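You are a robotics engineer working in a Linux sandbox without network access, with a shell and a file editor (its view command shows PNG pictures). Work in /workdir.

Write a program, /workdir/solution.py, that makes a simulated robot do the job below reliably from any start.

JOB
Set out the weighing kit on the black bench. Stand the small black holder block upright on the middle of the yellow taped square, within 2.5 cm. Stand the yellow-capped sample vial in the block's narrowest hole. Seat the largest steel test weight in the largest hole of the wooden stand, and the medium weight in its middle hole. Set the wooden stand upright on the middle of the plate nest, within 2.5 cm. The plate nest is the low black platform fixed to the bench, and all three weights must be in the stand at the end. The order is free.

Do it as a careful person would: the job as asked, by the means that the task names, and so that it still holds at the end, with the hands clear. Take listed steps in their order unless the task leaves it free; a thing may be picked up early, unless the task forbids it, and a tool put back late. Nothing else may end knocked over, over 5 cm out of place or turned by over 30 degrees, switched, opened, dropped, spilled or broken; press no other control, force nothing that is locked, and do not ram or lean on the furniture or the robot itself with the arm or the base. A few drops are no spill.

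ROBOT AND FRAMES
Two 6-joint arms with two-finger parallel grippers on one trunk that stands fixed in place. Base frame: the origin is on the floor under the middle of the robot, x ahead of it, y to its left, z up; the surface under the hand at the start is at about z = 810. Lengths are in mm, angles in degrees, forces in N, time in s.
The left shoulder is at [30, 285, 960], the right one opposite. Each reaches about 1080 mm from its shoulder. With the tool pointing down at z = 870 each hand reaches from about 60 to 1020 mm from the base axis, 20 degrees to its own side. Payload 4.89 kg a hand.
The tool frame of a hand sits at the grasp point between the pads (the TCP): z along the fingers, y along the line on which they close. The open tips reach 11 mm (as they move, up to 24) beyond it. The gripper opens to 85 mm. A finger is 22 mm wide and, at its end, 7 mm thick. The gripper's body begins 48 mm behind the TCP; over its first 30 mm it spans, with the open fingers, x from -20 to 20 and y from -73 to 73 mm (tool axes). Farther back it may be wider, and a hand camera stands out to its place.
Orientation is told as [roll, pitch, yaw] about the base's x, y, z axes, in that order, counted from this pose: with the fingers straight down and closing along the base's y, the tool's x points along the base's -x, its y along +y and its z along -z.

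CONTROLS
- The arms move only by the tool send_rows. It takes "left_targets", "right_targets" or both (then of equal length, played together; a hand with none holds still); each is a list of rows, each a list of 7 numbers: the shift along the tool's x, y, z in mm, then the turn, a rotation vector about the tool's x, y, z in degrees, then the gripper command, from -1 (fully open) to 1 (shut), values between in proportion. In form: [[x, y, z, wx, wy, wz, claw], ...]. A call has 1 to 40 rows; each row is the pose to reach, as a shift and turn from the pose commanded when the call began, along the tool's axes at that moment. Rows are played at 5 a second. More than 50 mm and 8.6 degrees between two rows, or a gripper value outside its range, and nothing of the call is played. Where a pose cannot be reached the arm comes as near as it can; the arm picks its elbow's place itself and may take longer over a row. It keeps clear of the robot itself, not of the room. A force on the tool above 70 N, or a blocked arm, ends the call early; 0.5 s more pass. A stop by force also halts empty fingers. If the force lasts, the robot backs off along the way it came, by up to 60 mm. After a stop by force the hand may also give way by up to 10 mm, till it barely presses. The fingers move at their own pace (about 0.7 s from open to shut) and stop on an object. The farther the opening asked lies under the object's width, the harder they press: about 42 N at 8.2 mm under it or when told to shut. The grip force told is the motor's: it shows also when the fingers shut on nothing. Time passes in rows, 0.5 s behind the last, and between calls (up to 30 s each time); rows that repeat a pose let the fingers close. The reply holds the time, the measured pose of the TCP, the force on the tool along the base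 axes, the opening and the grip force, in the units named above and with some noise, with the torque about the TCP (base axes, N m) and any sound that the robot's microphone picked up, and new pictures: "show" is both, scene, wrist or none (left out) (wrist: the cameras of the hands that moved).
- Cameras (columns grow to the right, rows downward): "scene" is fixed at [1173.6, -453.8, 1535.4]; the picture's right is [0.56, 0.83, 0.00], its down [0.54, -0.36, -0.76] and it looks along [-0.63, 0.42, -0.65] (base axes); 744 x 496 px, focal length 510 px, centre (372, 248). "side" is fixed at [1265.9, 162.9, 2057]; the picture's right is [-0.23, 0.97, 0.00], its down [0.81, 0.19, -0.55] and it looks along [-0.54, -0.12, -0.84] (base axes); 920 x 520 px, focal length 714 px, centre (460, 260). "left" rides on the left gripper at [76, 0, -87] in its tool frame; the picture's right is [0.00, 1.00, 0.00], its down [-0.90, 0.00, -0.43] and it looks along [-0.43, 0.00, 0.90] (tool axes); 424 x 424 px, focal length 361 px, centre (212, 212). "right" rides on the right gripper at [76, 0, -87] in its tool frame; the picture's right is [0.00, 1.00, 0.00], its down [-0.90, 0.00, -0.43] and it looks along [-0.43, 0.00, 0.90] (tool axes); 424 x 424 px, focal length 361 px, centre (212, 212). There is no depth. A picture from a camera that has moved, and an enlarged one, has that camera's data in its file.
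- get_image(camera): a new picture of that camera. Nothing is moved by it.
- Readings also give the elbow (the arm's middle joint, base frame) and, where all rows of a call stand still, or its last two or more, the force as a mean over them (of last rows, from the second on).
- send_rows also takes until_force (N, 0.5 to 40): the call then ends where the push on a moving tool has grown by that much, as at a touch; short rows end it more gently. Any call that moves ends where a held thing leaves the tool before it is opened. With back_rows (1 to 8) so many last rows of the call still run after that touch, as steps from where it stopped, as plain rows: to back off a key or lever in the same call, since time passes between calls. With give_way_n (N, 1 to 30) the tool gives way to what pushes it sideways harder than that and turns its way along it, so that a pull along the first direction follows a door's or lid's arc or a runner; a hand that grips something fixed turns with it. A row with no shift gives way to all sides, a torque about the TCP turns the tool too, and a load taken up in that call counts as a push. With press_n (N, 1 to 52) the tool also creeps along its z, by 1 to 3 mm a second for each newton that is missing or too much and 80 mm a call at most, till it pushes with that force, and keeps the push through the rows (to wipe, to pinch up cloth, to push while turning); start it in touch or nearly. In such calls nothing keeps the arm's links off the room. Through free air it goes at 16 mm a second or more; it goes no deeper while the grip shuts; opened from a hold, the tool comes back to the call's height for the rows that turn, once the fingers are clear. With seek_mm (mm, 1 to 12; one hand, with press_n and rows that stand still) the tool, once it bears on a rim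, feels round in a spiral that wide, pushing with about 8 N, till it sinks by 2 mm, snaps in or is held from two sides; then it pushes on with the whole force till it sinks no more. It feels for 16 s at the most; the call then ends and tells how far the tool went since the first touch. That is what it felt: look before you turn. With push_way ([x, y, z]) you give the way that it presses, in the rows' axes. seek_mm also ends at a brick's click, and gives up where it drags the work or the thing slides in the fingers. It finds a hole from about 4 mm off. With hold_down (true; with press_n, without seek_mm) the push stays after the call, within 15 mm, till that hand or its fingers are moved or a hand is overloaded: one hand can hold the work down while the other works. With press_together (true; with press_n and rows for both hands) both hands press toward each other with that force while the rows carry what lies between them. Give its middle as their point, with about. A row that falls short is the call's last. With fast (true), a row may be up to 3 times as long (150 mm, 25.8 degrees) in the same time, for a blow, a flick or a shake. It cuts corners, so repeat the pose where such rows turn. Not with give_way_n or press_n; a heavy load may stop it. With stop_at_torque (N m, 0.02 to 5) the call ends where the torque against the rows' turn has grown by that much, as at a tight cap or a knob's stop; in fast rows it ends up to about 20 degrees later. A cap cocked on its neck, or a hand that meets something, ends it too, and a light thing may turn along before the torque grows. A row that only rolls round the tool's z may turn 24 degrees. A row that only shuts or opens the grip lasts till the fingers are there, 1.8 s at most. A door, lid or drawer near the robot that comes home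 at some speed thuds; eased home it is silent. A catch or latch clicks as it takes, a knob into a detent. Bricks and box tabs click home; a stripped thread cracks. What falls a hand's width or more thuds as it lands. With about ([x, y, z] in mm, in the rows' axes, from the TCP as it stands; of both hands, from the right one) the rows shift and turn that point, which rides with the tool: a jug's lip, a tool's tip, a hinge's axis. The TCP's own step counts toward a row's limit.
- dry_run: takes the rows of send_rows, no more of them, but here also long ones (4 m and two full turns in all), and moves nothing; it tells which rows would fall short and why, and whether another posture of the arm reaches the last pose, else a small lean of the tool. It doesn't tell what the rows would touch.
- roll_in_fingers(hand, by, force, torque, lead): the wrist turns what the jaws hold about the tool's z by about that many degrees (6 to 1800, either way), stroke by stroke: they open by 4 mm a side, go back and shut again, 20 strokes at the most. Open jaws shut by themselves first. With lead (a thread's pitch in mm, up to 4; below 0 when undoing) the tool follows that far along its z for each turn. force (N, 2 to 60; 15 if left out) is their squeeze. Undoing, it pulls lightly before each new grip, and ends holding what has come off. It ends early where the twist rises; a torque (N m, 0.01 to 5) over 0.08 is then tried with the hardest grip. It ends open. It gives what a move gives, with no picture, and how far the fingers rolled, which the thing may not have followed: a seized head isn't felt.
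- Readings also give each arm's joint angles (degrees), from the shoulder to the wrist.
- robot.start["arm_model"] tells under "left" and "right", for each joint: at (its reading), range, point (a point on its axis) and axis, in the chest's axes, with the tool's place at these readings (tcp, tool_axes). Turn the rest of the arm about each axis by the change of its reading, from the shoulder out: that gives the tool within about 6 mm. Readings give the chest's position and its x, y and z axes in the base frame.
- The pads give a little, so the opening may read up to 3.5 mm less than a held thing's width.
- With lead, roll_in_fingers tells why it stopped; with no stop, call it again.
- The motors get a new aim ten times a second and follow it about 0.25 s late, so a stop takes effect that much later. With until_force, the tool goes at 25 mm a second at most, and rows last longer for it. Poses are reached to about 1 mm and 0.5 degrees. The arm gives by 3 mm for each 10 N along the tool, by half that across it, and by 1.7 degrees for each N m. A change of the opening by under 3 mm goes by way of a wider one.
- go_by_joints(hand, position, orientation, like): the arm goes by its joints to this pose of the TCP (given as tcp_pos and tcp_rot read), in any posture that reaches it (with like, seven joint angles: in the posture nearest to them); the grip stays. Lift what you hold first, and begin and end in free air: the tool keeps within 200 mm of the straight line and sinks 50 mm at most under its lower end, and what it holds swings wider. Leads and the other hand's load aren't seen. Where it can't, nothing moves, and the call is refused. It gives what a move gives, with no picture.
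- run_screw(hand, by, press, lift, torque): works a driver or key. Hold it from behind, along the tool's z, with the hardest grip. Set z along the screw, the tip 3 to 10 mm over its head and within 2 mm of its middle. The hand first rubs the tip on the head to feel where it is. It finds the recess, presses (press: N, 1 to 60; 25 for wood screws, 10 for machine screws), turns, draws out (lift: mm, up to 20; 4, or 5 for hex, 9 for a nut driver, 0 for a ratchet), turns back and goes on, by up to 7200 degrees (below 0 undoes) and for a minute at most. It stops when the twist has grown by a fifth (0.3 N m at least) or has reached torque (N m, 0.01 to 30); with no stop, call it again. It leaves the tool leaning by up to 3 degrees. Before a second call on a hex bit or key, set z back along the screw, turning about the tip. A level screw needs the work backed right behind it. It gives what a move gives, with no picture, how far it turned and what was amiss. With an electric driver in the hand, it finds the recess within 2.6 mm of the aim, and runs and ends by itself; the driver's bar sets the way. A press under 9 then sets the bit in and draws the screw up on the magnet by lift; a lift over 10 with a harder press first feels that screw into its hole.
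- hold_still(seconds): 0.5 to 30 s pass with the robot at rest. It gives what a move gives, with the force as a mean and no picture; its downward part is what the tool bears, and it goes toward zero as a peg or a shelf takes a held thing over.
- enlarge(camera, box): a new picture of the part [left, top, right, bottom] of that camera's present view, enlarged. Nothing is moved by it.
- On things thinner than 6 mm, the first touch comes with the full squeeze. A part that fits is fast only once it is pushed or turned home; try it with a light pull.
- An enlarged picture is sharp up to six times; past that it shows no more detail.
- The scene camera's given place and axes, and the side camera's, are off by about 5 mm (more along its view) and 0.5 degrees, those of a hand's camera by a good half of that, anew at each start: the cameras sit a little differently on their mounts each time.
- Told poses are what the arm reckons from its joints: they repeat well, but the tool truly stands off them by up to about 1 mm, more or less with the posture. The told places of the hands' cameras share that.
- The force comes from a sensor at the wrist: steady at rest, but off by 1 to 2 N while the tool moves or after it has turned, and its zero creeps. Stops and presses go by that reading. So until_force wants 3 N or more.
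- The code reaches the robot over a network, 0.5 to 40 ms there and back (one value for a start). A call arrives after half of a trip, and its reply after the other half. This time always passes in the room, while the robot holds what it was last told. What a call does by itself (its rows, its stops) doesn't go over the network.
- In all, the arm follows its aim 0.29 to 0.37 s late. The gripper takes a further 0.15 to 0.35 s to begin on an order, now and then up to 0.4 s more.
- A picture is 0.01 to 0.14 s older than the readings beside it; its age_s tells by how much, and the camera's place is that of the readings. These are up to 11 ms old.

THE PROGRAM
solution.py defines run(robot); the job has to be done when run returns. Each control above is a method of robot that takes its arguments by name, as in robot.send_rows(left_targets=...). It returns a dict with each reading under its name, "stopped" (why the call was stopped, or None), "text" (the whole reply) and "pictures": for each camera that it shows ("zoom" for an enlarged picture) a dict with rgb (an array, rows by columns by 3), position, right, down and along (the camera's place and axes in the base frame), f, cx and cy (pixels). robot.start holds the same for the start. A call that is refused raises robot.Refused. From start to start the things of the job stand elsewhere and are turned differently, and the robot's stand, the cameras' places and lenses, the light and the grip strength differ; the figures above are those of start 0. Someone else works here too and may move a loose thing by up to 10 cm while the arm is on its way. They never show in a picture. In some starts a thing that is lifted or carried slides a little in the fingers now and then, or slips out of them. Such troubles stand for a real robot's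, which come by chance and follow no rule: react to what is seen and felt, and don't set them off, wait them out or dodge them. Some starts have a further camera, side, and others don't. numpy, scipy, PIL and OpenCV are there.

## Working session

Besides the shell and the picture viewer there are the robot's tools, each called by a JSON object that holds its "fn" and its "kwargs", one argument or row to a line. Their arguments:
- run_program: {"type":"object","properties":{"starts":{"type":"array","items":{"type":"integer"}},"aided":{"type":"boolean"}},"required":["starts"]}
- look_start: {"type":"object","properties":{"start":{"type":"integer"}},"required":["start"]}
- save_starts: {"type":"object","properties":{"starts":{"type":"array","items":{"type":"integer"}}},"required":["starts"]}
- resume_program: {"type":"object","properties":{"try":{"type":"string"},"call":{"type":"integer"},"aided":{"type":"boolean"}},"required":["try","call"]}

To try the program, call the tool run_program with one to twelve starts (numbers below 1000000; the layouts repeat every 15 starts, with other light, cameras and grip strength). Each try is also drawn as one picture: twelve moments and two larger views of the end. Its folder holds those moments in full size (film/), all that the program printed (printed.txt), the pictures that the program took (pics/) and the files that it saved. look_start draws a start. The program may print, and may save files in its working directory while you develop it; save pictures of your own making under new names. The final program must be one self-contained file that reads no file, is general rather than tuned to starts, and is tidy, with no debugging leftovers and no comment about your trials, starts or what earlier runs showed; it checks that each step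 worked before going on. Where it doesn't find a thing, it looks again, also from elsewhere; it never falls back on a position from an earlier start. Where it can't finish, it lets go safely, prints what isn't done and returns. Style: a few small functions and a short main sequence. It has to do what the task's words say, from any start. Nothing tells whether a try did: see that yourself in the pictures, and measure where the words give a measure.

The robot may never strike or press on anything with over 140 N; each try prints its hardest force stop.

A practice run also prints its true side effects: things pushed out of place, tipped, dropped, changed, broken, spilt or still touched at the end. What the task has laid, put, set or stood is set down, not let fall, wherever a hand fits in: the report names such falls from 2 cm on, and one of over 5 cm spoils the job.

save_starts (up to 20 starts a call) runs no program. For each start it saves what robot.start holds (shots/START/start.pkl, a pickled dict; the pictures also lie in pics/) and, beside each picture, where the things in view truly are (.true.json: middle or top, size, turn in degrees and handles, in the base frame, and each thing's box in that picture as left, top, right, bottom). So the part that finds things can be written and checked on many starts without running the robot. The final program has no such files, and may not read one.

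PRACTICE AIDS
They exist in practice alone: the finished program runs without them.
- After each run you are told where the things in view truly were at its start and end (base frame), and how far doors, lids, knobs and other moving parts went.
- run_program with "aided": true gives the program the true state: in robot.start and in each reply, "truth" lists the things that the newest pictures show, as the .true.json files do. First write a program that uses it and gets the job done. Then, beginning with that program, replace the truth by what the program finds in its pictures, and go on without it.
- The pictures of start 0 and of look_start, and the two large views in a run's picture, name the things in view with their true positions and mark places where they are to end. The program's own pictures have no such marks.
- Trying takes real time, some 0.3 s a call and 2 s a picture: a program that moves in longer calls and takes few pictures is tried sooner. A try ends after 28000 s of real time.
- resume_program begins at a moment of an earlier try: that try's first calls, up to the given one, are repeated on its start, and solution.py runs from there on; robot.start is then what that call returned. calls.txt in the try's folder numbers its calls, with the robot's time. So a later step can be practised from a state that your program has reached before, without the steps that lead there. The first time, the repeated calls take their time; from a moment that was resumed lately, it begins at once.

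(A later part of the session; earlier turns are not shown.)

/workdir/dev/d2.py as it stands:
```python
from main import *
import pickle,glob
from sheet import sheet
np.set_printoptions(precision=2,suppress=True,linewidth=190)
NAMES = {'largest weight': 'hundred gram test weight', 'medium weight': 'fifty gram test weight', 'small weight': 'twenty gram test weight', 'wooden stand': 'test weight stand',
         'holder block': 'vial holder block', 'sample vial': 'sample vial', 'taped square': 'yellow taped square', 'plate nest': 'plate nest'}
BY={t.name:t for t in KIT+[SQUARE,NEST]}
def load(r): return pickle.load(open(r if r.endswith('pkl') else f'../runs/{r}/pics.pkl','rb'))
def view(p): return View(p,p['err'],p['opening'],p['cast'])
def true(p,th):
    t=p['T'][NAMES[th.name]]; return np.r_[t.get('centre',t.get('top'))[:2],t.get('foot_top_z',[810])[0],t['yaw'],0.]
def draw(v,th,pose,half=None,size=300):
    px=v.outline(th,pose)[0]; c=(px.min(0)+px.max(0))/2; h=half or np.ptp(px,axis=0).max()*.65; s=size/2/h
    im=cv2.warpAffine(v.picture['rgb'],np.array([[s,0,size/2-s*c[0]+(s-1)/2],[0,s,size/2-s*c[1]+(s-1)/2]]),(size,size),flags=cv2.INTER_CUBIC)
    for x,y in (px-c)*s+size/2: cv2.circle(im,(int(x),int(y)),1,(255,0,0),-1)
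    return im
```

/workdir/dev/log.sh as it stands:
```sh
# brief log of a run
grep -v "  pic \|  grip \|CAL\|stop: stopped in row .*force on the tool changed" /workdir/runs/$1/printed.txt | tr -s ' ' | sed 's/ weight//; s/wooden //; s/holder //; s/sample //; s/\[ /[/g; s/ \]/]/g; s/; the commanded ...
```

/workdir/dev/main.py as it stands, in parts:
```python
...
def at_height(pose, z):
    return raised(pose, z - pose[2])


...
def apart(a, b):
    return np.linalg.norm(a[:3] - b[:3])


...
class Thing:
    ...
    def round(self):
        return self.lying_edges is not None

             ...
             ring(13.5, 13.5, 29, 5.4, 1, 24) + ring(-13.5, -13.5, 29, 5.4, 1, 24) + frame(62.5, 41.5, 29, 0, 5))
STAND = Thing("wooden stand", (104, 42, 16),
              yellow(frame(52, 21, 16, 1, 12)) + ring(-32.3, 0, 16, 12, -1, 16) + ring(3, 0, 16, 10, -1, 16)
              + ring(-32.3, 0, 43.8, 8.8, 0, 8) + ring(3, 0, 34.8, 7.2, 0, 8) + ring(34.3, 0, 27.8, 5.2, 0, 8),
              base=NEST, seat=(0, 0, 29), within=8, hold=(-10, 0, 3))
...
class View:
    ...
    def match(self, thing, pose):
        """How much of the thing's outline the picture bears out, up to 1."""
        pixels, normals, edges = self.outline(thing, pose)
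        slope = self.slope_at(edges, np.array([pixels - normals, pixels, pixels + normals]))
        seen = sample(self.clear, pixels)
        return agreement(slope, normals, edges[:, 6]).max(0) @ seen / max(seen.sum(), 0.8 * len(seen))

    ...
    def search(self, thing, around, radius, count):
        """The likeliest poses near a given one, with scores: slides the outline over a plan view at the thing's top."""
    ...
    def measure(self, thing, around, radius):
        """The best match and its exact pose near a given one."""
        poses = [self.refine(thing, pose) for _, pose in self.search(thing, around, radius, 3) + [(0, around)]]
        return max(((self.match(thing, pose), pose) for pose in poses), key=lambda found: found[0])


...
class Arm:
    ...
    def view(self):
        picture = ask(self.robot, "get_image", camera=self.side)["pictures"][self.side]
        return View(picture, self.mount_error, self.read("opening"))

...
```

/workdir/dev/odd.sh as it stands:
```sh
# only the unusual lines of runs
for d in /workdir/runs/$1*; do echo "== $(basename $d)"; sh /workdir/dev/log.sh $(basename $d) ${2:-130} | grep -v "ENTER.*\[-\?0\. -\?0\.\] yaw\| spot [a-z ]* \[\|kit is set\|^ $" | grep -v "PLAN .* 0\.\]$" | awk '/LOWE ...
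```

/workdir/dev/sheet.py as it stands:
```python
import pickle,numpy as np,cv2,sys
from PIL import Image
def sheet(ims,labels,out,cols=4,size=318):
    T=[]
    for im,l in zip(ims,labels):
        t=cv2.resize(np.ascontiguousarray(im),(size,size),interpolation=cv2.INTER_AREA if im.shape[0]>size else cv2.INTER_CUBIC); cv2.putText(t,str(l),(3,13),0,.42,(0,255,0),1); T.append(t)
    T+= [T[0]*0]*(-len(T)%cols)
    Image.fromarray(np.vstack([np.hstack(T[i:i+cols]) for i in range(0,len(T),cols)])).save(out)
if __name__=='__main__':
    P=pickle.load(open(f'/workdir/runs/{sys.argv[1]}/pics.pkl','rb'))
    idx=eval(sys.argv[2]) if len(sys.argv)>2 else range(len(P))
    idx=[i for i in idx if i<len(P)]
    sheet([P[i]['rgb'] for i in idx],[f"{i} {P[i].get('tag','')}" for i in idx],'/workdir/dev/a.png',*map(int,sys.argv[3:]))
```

```bash
cd /workdir; rm -rf runs/*/pics; cat > dev/odd2.sh <<'EOF'
sh /workdir/dev/odd.sh $1 170 | grep -v "TRAVEL\|^stopped in\|^test drop\|was not lifted\|PLAN\|ENTER" | sed 's/DROP \([a-z]*\) \[[^]]*\] true/DROP \1/; s/ open .* F \[[^]]*\]//; s/\. / /g' | awk '{k=$0; sub(/^\[[0-9]+ [0-9]+s\]/,"",k); if (k!=p) print; p=k}'
EOF
sh dev/odd2.sh 022
```

```text
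== 022_start30
[72 112s] THUD
[73 114s] DROP largest [284 45 807 -166 90.]
[114 199s] DROP largest [412 -79 806 130 90.]
[157 289s] LOWERED largest off [-0.1 0.2 2.3] true [245 50 816 103 0.]
[179 327s] THUD
[180 328s] DROP medium [263 84 807 54 90.]
[222 406s] DROP medium [287 222 810 -173 180.]
[249 449s] LOWERED medium off [-0.2 0.5 2.1] true [243 12 818 -83 180.]
[262 454s] spot medium NO true [243 14 815 -79 171.]
[282 484s] DROP stand [356 35 825 -92 0.]
[287 488s] spot stand NO true [356 35 825 -92 0.]
the stand was not found
[391 692s] spot stand NO true [356 35 825 -92 0.]
the stand was not found
[490 888s] spot stand NO true [356 35 825 -92 0.]
the stand was not found
[587 1076s] spot stand NO true [356 35 825 -92 0.]
the stand was not found
[695 1291s] DROP block [919 -84 810 -171 0.]
[711 1316s] DROP block [823 -68 810 -151 0.]
[728 1350s] DROP block [528 -70 810 -134 0.]
[764 1404s] DROP vial [500 -171 807 175 90.]
[780 1436s] DROP vial [559 -250 808 -144 90.]
[840 1531s] spot stand NO true [356 35 825 -92 0.]
the stand was not found
[945 1727s] spot stand NO true [356 35 825 -92 0.]
the stand was not found
[1047 1919s] spot stand NO true [356 35 825 -92 0.]
the stand was not found
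[1148 2107s] spot stand NO true [356 35 825 -92 0.]
the stand was not found
Not in place: largest, medium weight, small weight, stand
== 022_start31
[79 117s] DROP largest [389 -10 810 23 0.]
[96 143s] DROP largest [324 10 808 90 90.]
[116 187s] stop: stopped in row 2 (right hand): the held thing left the tool
the largest slipped out
[165 268s] DROP medium [344 143 807 142 90.]
[181 301s] DROP medium [347 146 807 134 90.]
[217 369s] stop: stopped in row 10 (left hand): the held thing left the tool
[232 402s] stop: stopped in row 12 (left hand): the held thing left the tool
[254 444s] stop: stopped in row 10 (left hand): the held thing left the tool
[272 479s] stop: stopped in row 9 (left hand): the held thing left the tool
[305 547s] stop: stopped in row 10 (left hand): the held thing left the tool
[350 607s] DROP stand [271 -9 810 -89 0.]
[376 635s] THUD
[377 637s] DROP stand [614 110 810 -88 0.]
[429 705s] DROP block [474 6 810 21 0.]
[469 772s] DROP vial [497 -29 860 -60 90.]
[477 776s] spot vial NO true [497 -29 860 -60 90.]
[492 808s] DROP vial [409 -280 807 152 90.]
== 022_start32
[76 110s] DROP largest [429 -23 810 159 0.]
[86 117s] spot largest NO true [500 41 810 160 0.]
[102 147s] DROP largest [345 74 806 -107 90.]
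[137 229s] stop: stopped in row 10 (left hand): the held thing left the tool
[161 267s] LOWERED largest off [0.8 -0.2 5.2] true [254 97 816 124 0.]
[183 298s] DROP medium [248 224 807 3 90.]
[204 338s] DROP medium [246 268 810 -28 0.]
[219 363s] stop: stopped in row 13 (left hand): the held thing left the tool
[219 363s] THUD
[253 431s] stop: stopped in row 11 (left hand): the held thing left the tool
[301 493s] DROP stand [436 112 810 -90 11.]
[307 497s] spot stand NO true [414 103 810 -94 10.]
[312 500s] spot stand NO true [405 101 810 -96 10.]
the stand was not found
[416 668s] spot stand NO true [405 101 810 -96 10.]
the stand was not found
[522 838s] spot stand NO true [405 101 810 -96 10.]
the stand was not found
[626 1007s] spot stand NO true [405 101 810 -96 10.]
the stand was not found
[739 1194s] DROP block [808 11 810 -50 0.]
[754 1218s] DROP block [455 54 810 -25 0.]
[794 1285s] DROP vial [341 -175 807 136 90.]
[811 1322s] DROP vial [332 -239 810 -171 90.]
[872 1425s] spot stand NO true [405 101 810 -96 10.]
the stand was not found
[983 1606s] spot stand NO true [405 101 810 -96 10.]
the stand was not found
[1087 1774s] spot stand NO true [405 101 810 -96 10.]
the stand was not found
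[1192 1942s] spot stand NO true [405 101 810 -96 10.]
the stand was not found
Not in place: largest, medium weight, small weight, stand
== 022_start33
[79 109s] DROP largest [345 -150 810 -170 0.]
[94 131s] DROP largest [363 -70 806 167 90.]
[192 289s] DROP stand [288 -12 810 -86 0.]
[218 313s] THUD
[219 315s] DROP stand [665 168 810 -86 0.]
[225 318s] spot stand NO true [665 168 810 -86 0.]
[235 321s] spot largest NO true [658 199 815 -98 21.]
no room to take the largest
no room to take the stand
[438 462s] DROP block [799 -45 810 -173 0.]
[453 486s] DROP block [494 41 810 -135 0.]
[530 605s] spot largest NO true [658 199 815 -98 21.]
[659 736s] LOWERED largest off [1 -1.1 6.7] true [658 202 821 -57 13.]
no room to take the largest
no room to take the stand
[824 777s] spot largest NO true [657 193 813 -40 49.]
no room to take the largest
no room to take the stand
Not in place: largest, stand
== 022_start34
[70 112s] DROP largest [366 69 810 -31 0.]
[83 128s] spot largest NO true [401 -6 810 -30 0.]
[99 158s] DROP largest [482 107 807 -47 90.]
[135 239s] stop: stopped in row 9 (right hand): the held thing left the tool
[214 354s] DROP stand [655 249 810 -107 90.]
[218 358s] spot stand NO true [655 249 810 -107 90.]
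the stand was not found
[322 518s] spot stand NO true [655 249 810 -107 90.]
the stand was not found
[423 675s] spot stand NO true [655 249 810 -107 90.]
the stand was not found
[524 831s] spot stand NO true [655 249 810 -107 90.]
the stand was not found
[636 1014s] DROP block [787 21 810 -144 90.]
[640 1018s] spot block NO true [787 21 810 -144 90.]
the block was not found
[759 1225s] THUD
[760 1226s] DROP vial [618 -101 807 -167 90.]
[798 1306s] DROP vial [434 -280 809 -112 90.]
[838 1386s] spot block NO true [787 21 810 -144 90.]
[890 1455s] THUD
the block was not found
[930 1524s] spot block NO true [787 21 810 -144 90.]
the block was not found
[1002 1632s] spot block NO true [787 21 810 -144 90.]
[1058 1713s] LOWERED vial off [0.4 -0.3 2.1] true [447 -285 810 -93 0.]
the block was not found
[1075 1739s] spot block NO true [787 21 810 -144 90.]
[1127 1809s] THUD
the block was not found
no room to take the vial
[1138 1813s] spot stand NO true [655 249 810 -107 90.]
the stand was not found
[1241 1978s] spot stand NO true [655 249 810 -107 90.]
the stand was not found
[1341 2135s] spot stand NO true [655 249 810 -107 90.]
CRASH Traceback (most recent call last):
 File "solution.py", line 946, in run
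 try: _run(SPY)
 ~~~~^^^^^
 File "solution.py", line 890, in run
 left = [thing for thing in KIT if not job.set_out(thing)]
 ~~~~~~~~~~~^^^^^^^
 File "solution.py", line 866, in set_out
 if self.in_place(thing) and (set_down or thing.round):
 ~~~~~~~~~~~~~^^^^^^^
 File "solution.py", line 723, in in_place
 self.find(thing.base)
 ~~~~~~~~~^^^^^^^^^^^^
 File "solution.py", line 714, in find
 if self.sweep([thing], held):
 ~~~~~~~~~~^^^^^^^^^^^^^^^
 File "solution.py", line 702, in sweep
 view = self.arm.view()
 File "solution.py", line 925, in g
 r = f(self, *a, **k); report(self, r, *a, **k); return r
 File "solution.py", line 466, in view
 picture = ask(self.robot, "get_image", camera=self.side)["pictures"][self.side]
 ~~~^^^^^^^^^^^^^^^^^^^^^^^^^^^^^^^^^^^^^^^^^^^
 File "solution.py", line 40, in ask
 return getattr(robot, control)(**arguments)
 ~~~~~~~~~~~~~~~~~~~~~~~^^^^^^^^^^^^^
 File "solution.py", line 916, in call
 r = a(**k); s.n += 1; s.see(r); assert s.n < 1400
 ^^^^^^^^^^
AssertionError

== 022_start35
[73 112s] THUD
[74 114s] DROP largest [485 72 810 -104 90.]
[113 197s] DROP largest [382 -48 809 -78 90.]
[178 319s] DROP medium [360 139 826 -82 0.]
[194 345s] DROP medium [360 139 826 -83 0.]
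[242 399s] DROP stand [368 149 810 -90 0.]
[269 424s] DROP stand [720 347 839 -88 0.]
[319 492s] DROP block [1020 36 810 151 0.]
[334 515s] DROP block [726 123 810 151 0.]
[349 538s] DROP block [725 124 810 146 0.]
[388 603s] DROP vial [514 191 863 -69 0.]
[405 632s] DROP vial [513 192 863 -72 0.]
```

```bash
cd /workdir; python3 - <<'EOF'
import glob,re,collections
C=collections.Counter(); S=collections.Counter()
for f in sorted(glob.glob('runs/0[12]*/printed.txt')):
    if f[5:8] in ('018','019'): continue
    out=[];th=None;t0=0;force=[]
    for l in open(f):
        m=re.match(r'\[(\d+) (\d+)s\] +(.*)',l)
        if not m: continue
        t=int(m[2]); x=m[3]
        if x.startswith('PLAN'): th=x.split()[1][:3]; lying='-35.' in x and th in('lar','med','sam')
        g=re.match(r'grip (\d+) ([\d.]+)',x)
        if g and float(g[2])>float(g[1])+5: t0=t; C[th]+=1; out.append('.')
        if 'left the tool' in x: out[-1:]=[f' {th}{"L"*lying}@{t-t0} ']; S[th]+=1
        g=re.search(r'open [\d.]+ ([\d.]+) F',x)
        if g: force.append(float(g[1]))
    if any(o!='.' for o in out): print(f.split('/')[1],max(force,default=0),''.join(out))
print(C,S,len(glob.glob('runs/0[12]*/printed.txt')))
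EOF
```

```text
010_start1 36.2 . med@5 .. hol@7  hol@3 ..
010_start5 31.6  lar@6 ......
015_start15 43.1 . med@6 .. woo@2  woo@2  woo@2 ...
017_start11 30.3 ... hol@3 ..
017_start9 19.5  lar@2 .. med@2 .. hol@5 ..
020_start20 41.9 ... hol@3 ..
020_start22 21.7  lar@6 . lar@3 . med@4 ...
020_start24 25.6  lar@4 .... hol@7 ..
020_start9 20.1  lar@2  lar@6 ......
021_start22 20.0  lar@2 .....
021_start27 31.2 .. woo@5 ....
022_start31 31.1 .. larL@14 .... medL@3  medL@5  med@2  medL@2 . med@3 ..........
022_start32 37.8 ... lar@3 ... med@6 . med@3 .........
022_start34 31.8 ... lar@2 .............
Counter({'lar': 92, 'sam': 78, 'med': 76, 'hol': 67, 'woo': 58}) Counter({'med': 11, 'lar': 11, 'hol': 6, 'woo': 4}) 51
```

```bash
cd /workdir/dev; cat > lg.sh <<'EOF'
# lg.sh RUN FROM TO
grep -v "force on the tool changed" /workdir/runs/$1/printed.txt | tr -s ' ' | sed 's/ weight//; s/wooden //; s/holder //; s/sample //; s/\[ /[/g; s/ \]/]/g; s/\. / /g; s/; the commanded.*//' | awk -v a=$2 -v b=$3 '{n=substr($1,2)+0; if (n==0) n=p; p=n; if (n>=a && n<=b) print}' | cut -c1-120
EOF
sh lg.sh 022_start30 222 272 | grep -v "grip\|other vial\|small"; echo; sh lg.sh 022_start33 230 250 | grep -v "grip\|other vial\|small"|head -20; cat > t.py <<'EOF'
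from d2 import *
import main
STAND.lying_edges=None
ST=replace(STAND)
for r,a,b in (('022_start30',283,300),('022_start32',309,330)):
  P=load(r)
  for i,p in enumerate(P):
    if a<p['n']<b and p['tag']=='wooden stand':
        v=view(p); t=true(p,STAND)
        if apart(t[:2],p['guess'][:2])<30:
            print(r,i,t[:4],p['guess'][:4],[(z,round(float(v.measure(STAND,at_height(p['guess'],810+z),20)[0]),2)) for z in (0,4,8,12,15)])
EOF
python3 t.py
```

```text
[222 406s] DROP medium [269.6 242 910.7 120.4 -34.9] true [287 222 810 -173 180.]
the medium was not lifted
[226 410s] pic 95 medium 0.20 [266.6 228.3 819 31.6 90.]
[227 410s] pic 96 medium 0.64 [283.8 225.2 810 0 0.]
[227 410s] pic 96 largest 0.36 [289 215.6 810 0 0.]
[227 410s] spot medium [283.8 225.2 810 0 0.] true [287 222 810 -173 180.]
[227 410s] PLAN medium left [283.8 225.2 846.5 -15 0.] [0 0 36.5 345 0.]
[230 416s] pic 98 medium 0.64 [289 220.1 810 0 0.]
[230 416s] pic 98 largest 0.36 [281.9 222.4 810 0 0.]
[230 416s] spot medium [289 220.1 810 0 0.] true [287 222 810 -173 180.]
[230 416s] PLAN medium left [289 220.1 846.5 0 0.] [0 0 36.5 0 0.]
[233 420s] pic 100 medium 0.66 [288.9 221.2 810 0 0.]
[233 420s] pic 100 largest 0.36 [282.1 221.4 810 0 0.]
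[233 420s] spot medium [288.9 221.2 810 0 0.] true [287 222 810 -173 180.]
[242 436s] pic 102 stand 0.76 [243.2 17.3 810 269.8 0.]
[242 436s] spot stand [243.2 17.3 810 269.8 0.] true [244 18 810 -90 0.]
[247 446s] ENTER medium left [0 0.] yaw [89.8 0.] base yaw 270
[249 449s] LOWERED medium off [-0.2 0.5 2.1] open 17.5 29.9 F [0 -0.5 0.4] true [243 12 818 -83 180.]
[254 454s] pic 104 stand 0.60 [243.3 17.1 810 269.9 0.]
[254 454s] spot stand [243.3 17.1 810 269.9 0.] true [244 18 810 -90 0.]
[256 454s] pic 106 medium 0.50 [242.7 19.9 816 0 0.]
[257 454s] pic 107 medium 0.49 [244.5 52.4 826 0 0.]
[258 454s] pic 108 medium 0.31 [232.8 -31.5 826 0 0.]
[259 454s] pic 109 medium 0.40 [337.4 38.3 819 181.7 90.]
[260 454s] pic 110 medium 0.38 [337.4 37.9 819 181.5 90.]
[261 454s] pic 111 medium 0.33 [249.4 70.3 835 243.3 90.]
[262 454s] pic 112 medium 0.39 [247.4 -28.9 835 180.1 90.]
[262 454s] spot medium NO true [243 14 815 -79 171.]
[265 461s] pic 114 medium 0.66 [242.3 17.5 816 0 0.]
[265 461s] spot medium [242.3 17.5 816 0 0.] true [243 14 815 -79 171.]
[267 461s] pic 116 stand 0.70 [243.1 17.4 810 269.9 0.]
[267 461s] spot stand [243.1 17.4 810 269.9 0.] true [244 18 810 -90 0.]
[271 461s] pic 120 stand 0.69 [243 17.3 810 270 0.]
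[271 461s] spot stand [243 17.3 810 270 0.] true [244 18 810 -90 0.]
[271 461s] PLAN stand left [243 27.3 835.3 -90 0.] [-10 0 25.3 0 0.]

[231 321s] pic 114 largest 0.50 [655.7 198.2 826 0 0.]
[232 321s] pic 115 largest 0.52 [825.2 231.6 821 272.2 90.]
[233 321s] pic 116 largest 0.50 [825.6 231.6 821 270.6 90.]
[234 321s] pic 117 largest 0.52 [825.7 231.5 821 270.4 90.]
[235 321s] pic 118 largest 0.26 [660.6 123.8 837 92.9 90.]
[235 321s] spot largest NO true [658 199 815 -98 21.]
[238 327s] pic 120 largest 0.52 [653.6 198.3 826 0 0.]
[239 327s] pic 121 largest 0.55 [653.8 198.2 826 0 0.]
[240 327s] pic 122 largest 0.40 [643.1 210.5 837 3.8 90.]
[240 327s] spot largest NO true [658 199 815 -98 21.]
[243 331s] pic 124 largest 0.53 [654.6 198 826 0 0.]
[244 331s] pic 125 largest 0.18 [715.9 211.5 839 0 0.]
[245 331s] pic 126 largest 0.17 [746.3 197.9 839 0 0.]
[246 331s] pic 127 largest 0.29 [822.7 207.3 810 0 0.]
[247 331s] pic 128 largest 0.58 [654 198.4 826 0 0.]
[248 331s] pic 129 largest 0.23 [545.4 93.3 810 0 0.]
[249 331s] pic 130 largest 0.50 [832.8 231.9 821 270.2 90.]
[250 331s] pic 131 largest 0.49 [832.9 231.9 821 270.4 90.]
[250 331s] spot largest NO true [658 199 815 -98 21.]
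022_start30 125 [356.  35. 825. -92.] [348.32  33.38 810.   265.  ] [(0, 0.33), (4, 0.46), (8, 0.47), (12, 0.38), (15, 0.49)]
022_start30 130 [356.  35. 825. -92.] [353.25  33.18 810.   265.  ] [(0, 0.34), (4, 0.42), (8, 0.61), (12, 0.59), (15, 0.65)]
022_start30 131 [356.  35. 825. -92.] [353.25  33.18 810.    85.  ] [(0, 0.34), (4, 0.42), (8, 0.6), (12, 0.61), (15, 0.67)]
022_start30 134 [356.  35. 825. -92.] [356.28  33.95 810.   270.  ] [(0, 0.43), (4, 0.44), (8, 0.61), (12, 0.66), (15, 0.67)]
022_start32 136 [405. 101. 810. -96.] [405.82 102.11 810.   265.  ] [(0, 0.46), (4, 0.4), (8, 0.39), (12, 0.32), (15, 0.27)]
022_start32 143 [405. 101. 810. -96.] [405.14  93.32 810.    85.  ] [(0, 0.45), (4, 0.42), (8, 0.49), (12, 0.43), (15, 0.48)]
022_start32 144 [405. 101. 810. -96.] [405.14  72.02 810.   265.  ] [(0, 0.28), (4, 0.4), (8, 0.4), (12, 0.39), (15, 0.5)]
```

```bash
cd /workdir/dev; for a in "022_start30 722 752" "022_start31 420 452" "022_start32 748 778" "022_start33 446 476" "022_start35 262 302"; do echo "== $a"; sh lg.sh $a | grep -v " pic \|spot [lms][aem]"; done; ls ../runs/022_start31; grep -c . ../runs/022_start31/calls.txt
```

```text
== 022_start30 722 752
[722 1336s] grip 83.0 85.1 [823.2 -69 910.8 29.1 -0.1]
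[725 1343s] grip 42 50.8 [824.2 -68.7 850.8 28.8 0.2]
[728 1350s] DROP block [492.4 -62.3 921.7 45 -0.4] true [528 -70 810 -134 0.]
[728 1350s] TRAVEL right [492.4 -62.3 921.7 45 -0.4] [492.6 -60.8 922.9 44.9 0.] [25.8 15.1 0 106.9 122.4 89.9 -19.2] []
test drop
[733 1354s] spot block [528.4 -70.9 810 226.4 0.] true [528 -70 810 -134 0.]
[733 1354s] PLAN block right [528.4 -70.9 850.9 46.4 0.] [0 0 40.9 180 0.]
[736 1359s] spot block [528.7 -70.5 810 227 0.] true [528 -70 810 -134 0.]
[738 1362s] grip 83.0 85.1 [528.4 -70.4 911.3 46.9 -0.2]
[741 1368s] grip 42 50.8 [529.1 -70.6 851.2 46.9 0.2]
[747 1380s] LOWERED block off [-0.4 -0.3 0.7] open 50.8 31.1 F [0.3 1.1 1.7] true [493 -61 810 -135 1.]
[748 1381s] grip 67.0 67.3 [492.2 -61.1 851.6 44.5 0.1]
[752 1385s] spot block [492.7 -61.3 810 -135 0.] true [492 -61 810 -135 0.]
== 022_start31 420 452
[421 687s] spot block [862.9 -150.9 810 40.6 0.] true [864 -151 810 40 0.]
[423 690s] grip 78.0 78.5 [840.2 -124.6 914.2 -49.8 -25.3]
[426 696s] grip 37 46.0 [857.2 -143.4 853.9 -49.4 -25.1]
[429 705s] DROP block [485.4 -6 928.5 -45.1 -24.5] true [474 6 810 21 0.]
[429 705s] TRAVEL left [485.4 -6 928.5 -45.1 -24.5] [485.8 -4.2 926.3 -45 -25.] [29.5 13.9 0 118.5 156.1 83.6 -14.2] []
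test drop
[434 709s] spot block [471.4 6 810 21.3 0.] true [474 6 810 21 0.]
[434 709s] PLAN block left [471.4 6 851.7 -68.7 0.] [0 0 41.7 270 0.]
[437 714s] spot block [472.6 6.7 810 21.7 0.] true [474 6 810 21 0.]
[439 717s] grip 78.0 78.5 [471.8 7 911.7 -68 -0.2]
[442 724s] grip 37 46.0 [472.9 6.5 851 -68 0.2]
[448 735s] LOWERED block off [-0.1 -0 -0.5] open 46.0 29.8 F [0 0.8 0.3] true [493 -11 810 29 0.]
[449 737s] grip 62.0 62.4 [492.1 -10.7 851.2 -59.6 0.]
== 022_start32 748 778
[748 1204s] grip 78.0 78.5 [807.5 10.6 911.5 40.7 -0.1]
[751 1210s] grip 37 46.0 [807.4 11.7 852.3 40.7 0.3]
[754 1218s] DROP block [492.1 40.2 923.9 44.9 -0.1] true [455 54 810 -25 0.]
[754 1218s] TRAVEL left [492.1 40.2 923.9 44.9 -0.1] [491.7 39.5 923.7 45.2 0.] [27.9 16.8 0 104.1 120.9 90 72.8] []
test drop
[759 1222s] spot block [455.2 54 810 335.1 0.] true [455 54 810 -25 0.]
[759 1222s] PLAN block left [455.2 54 851.7 65.1 0.] [0 0 41.7 90 0.]
[762 1227s] spot block [454.3 54.2 810 335.1 0.] true [455 54 810 -25 0.]
[764 1230s] grip 78.0 78.1 [454.2 54.1 911.7 65.1 -0.2]
[767 1236s] grip 37 46.0 [454.3 54.8 851.6 65.1 0.2]
[773 1249s] LOWERED block off [0 0.5 -0.3] open 46.0 37.8 F [0.3 -0.1 0.1] true [492 39 810 -30 0.]
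[774 1250s] grip 62.0 61.9 [491.7 40 851.4 60.3 -0.1]
[778 1254s] spot block [491.5 39.3 810 -29.4 0.] true [492 39 810 -30 0.]
== 022_start33 446 476
[447 472s] grip 83.0 85.3 [799 -45.1 910.3 7.8 0.]
[450 478s] grip 42 50.8 [798.2 -45.3 850.8 7.4 0.1]
[453 486s] DROP block [493 40.1 923.3 44.7 0.1] true [494 41 810 -135 0.]
[453 486s] TRAVEL left [493 40.1 923.3 44.7 0.1] [492.9 40.2 922.9 44.9 0.] [27.8 17 0 103.8 120.7 89.9 72.5] []
test drop
[457 490s] spot block [494.2 41.3 810 225.5 0.] true [494 41 810 -135 0.]
[457 490s] PLAN block left [494.2 41.3 851.7 -44.5 0.] [0 0 41.7 90 0.]
[460 497s] spot block [493.5 42.1 810 225.4 0.] true [494 41 810 -135 0.]
[462 500s] grip 78.0 78.5 [493.5 42 911.3 -44.6 0.]
[465 506s] grip 37 46.1 [493.5 41.5 851.1 -44.6 0.]
[471 518s] LOWERED block off [0.2 0.2 -0.6] open 46.1 22.0 F [-0.1 -0.1 -0.2] true [494 40 810 -136 0.]
[472 519s] grip 62.0 62.3 [493 40.4 851.1 -45.1 0.]
[476 523s] spot block [493.1 40.6 810 225 0.] true [494 40 810 -136 0.]
== 022_start35 262 302
[263 410s] grip 58.0 58.4 [368.6 158.5 895.5 89.9 -0.3]
[266 416s] grip 33 42.0 [367.8 158.1 834.9 89.9 0.1]
[269 424s] DROP stand [735.5 363.7 936.5 88.9 0.2] true [720 347 839 -88 0.]
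[269 424s] TRAVEL left [735.5 363.7 936.5 88.9 0.2] [735.8 362 936.3 88.8 0.] [-6.7 28.7 0 84.5 113.1 89.8 82.2] []
test drop
[273 428s] spot stand [719 346.7 839 272.4 0.] true [720 347 839 -88 0.]
[277 428s] spot stand [719 346.6 839 272.4 0.] true [720 347 839 -88 0.]
[281 428s] spot stand [719 346.7 839 272.4 0.] true [720 347 839 -88 0.]
[285 428s] spot stand [719 346.7 839 272.4 0.] true [720 347 839 -88 0.]
[285 428s] PLAN stand left [718.5 356.7 864.3 -87.6 0.] [-10 0 25.3 0 0.]
[288 436s] spot stand [719 347.4 839 272.5 0.] true [720 347 839 -88 0.]
[290 439s] grip 58.0 58.4 [717.5 357.2 923.8 -87.4 0.]
[293 445s] grip 33 42.0 [719.4 357.3 864.4 -87.4 0.3]
[299 456s] LOWERED stand off [0.2 -0.1 0.3] open 42.0 21.4 F [0.5 0.3 -1.8] true [736 352 839 -91 0.]
[300 457s] grip 58.0 58.4 [736 361.9 864.6 -91 0.1]
calls.txt
film
film.png
pics.pkl
printed.txt
solution.py
570
```

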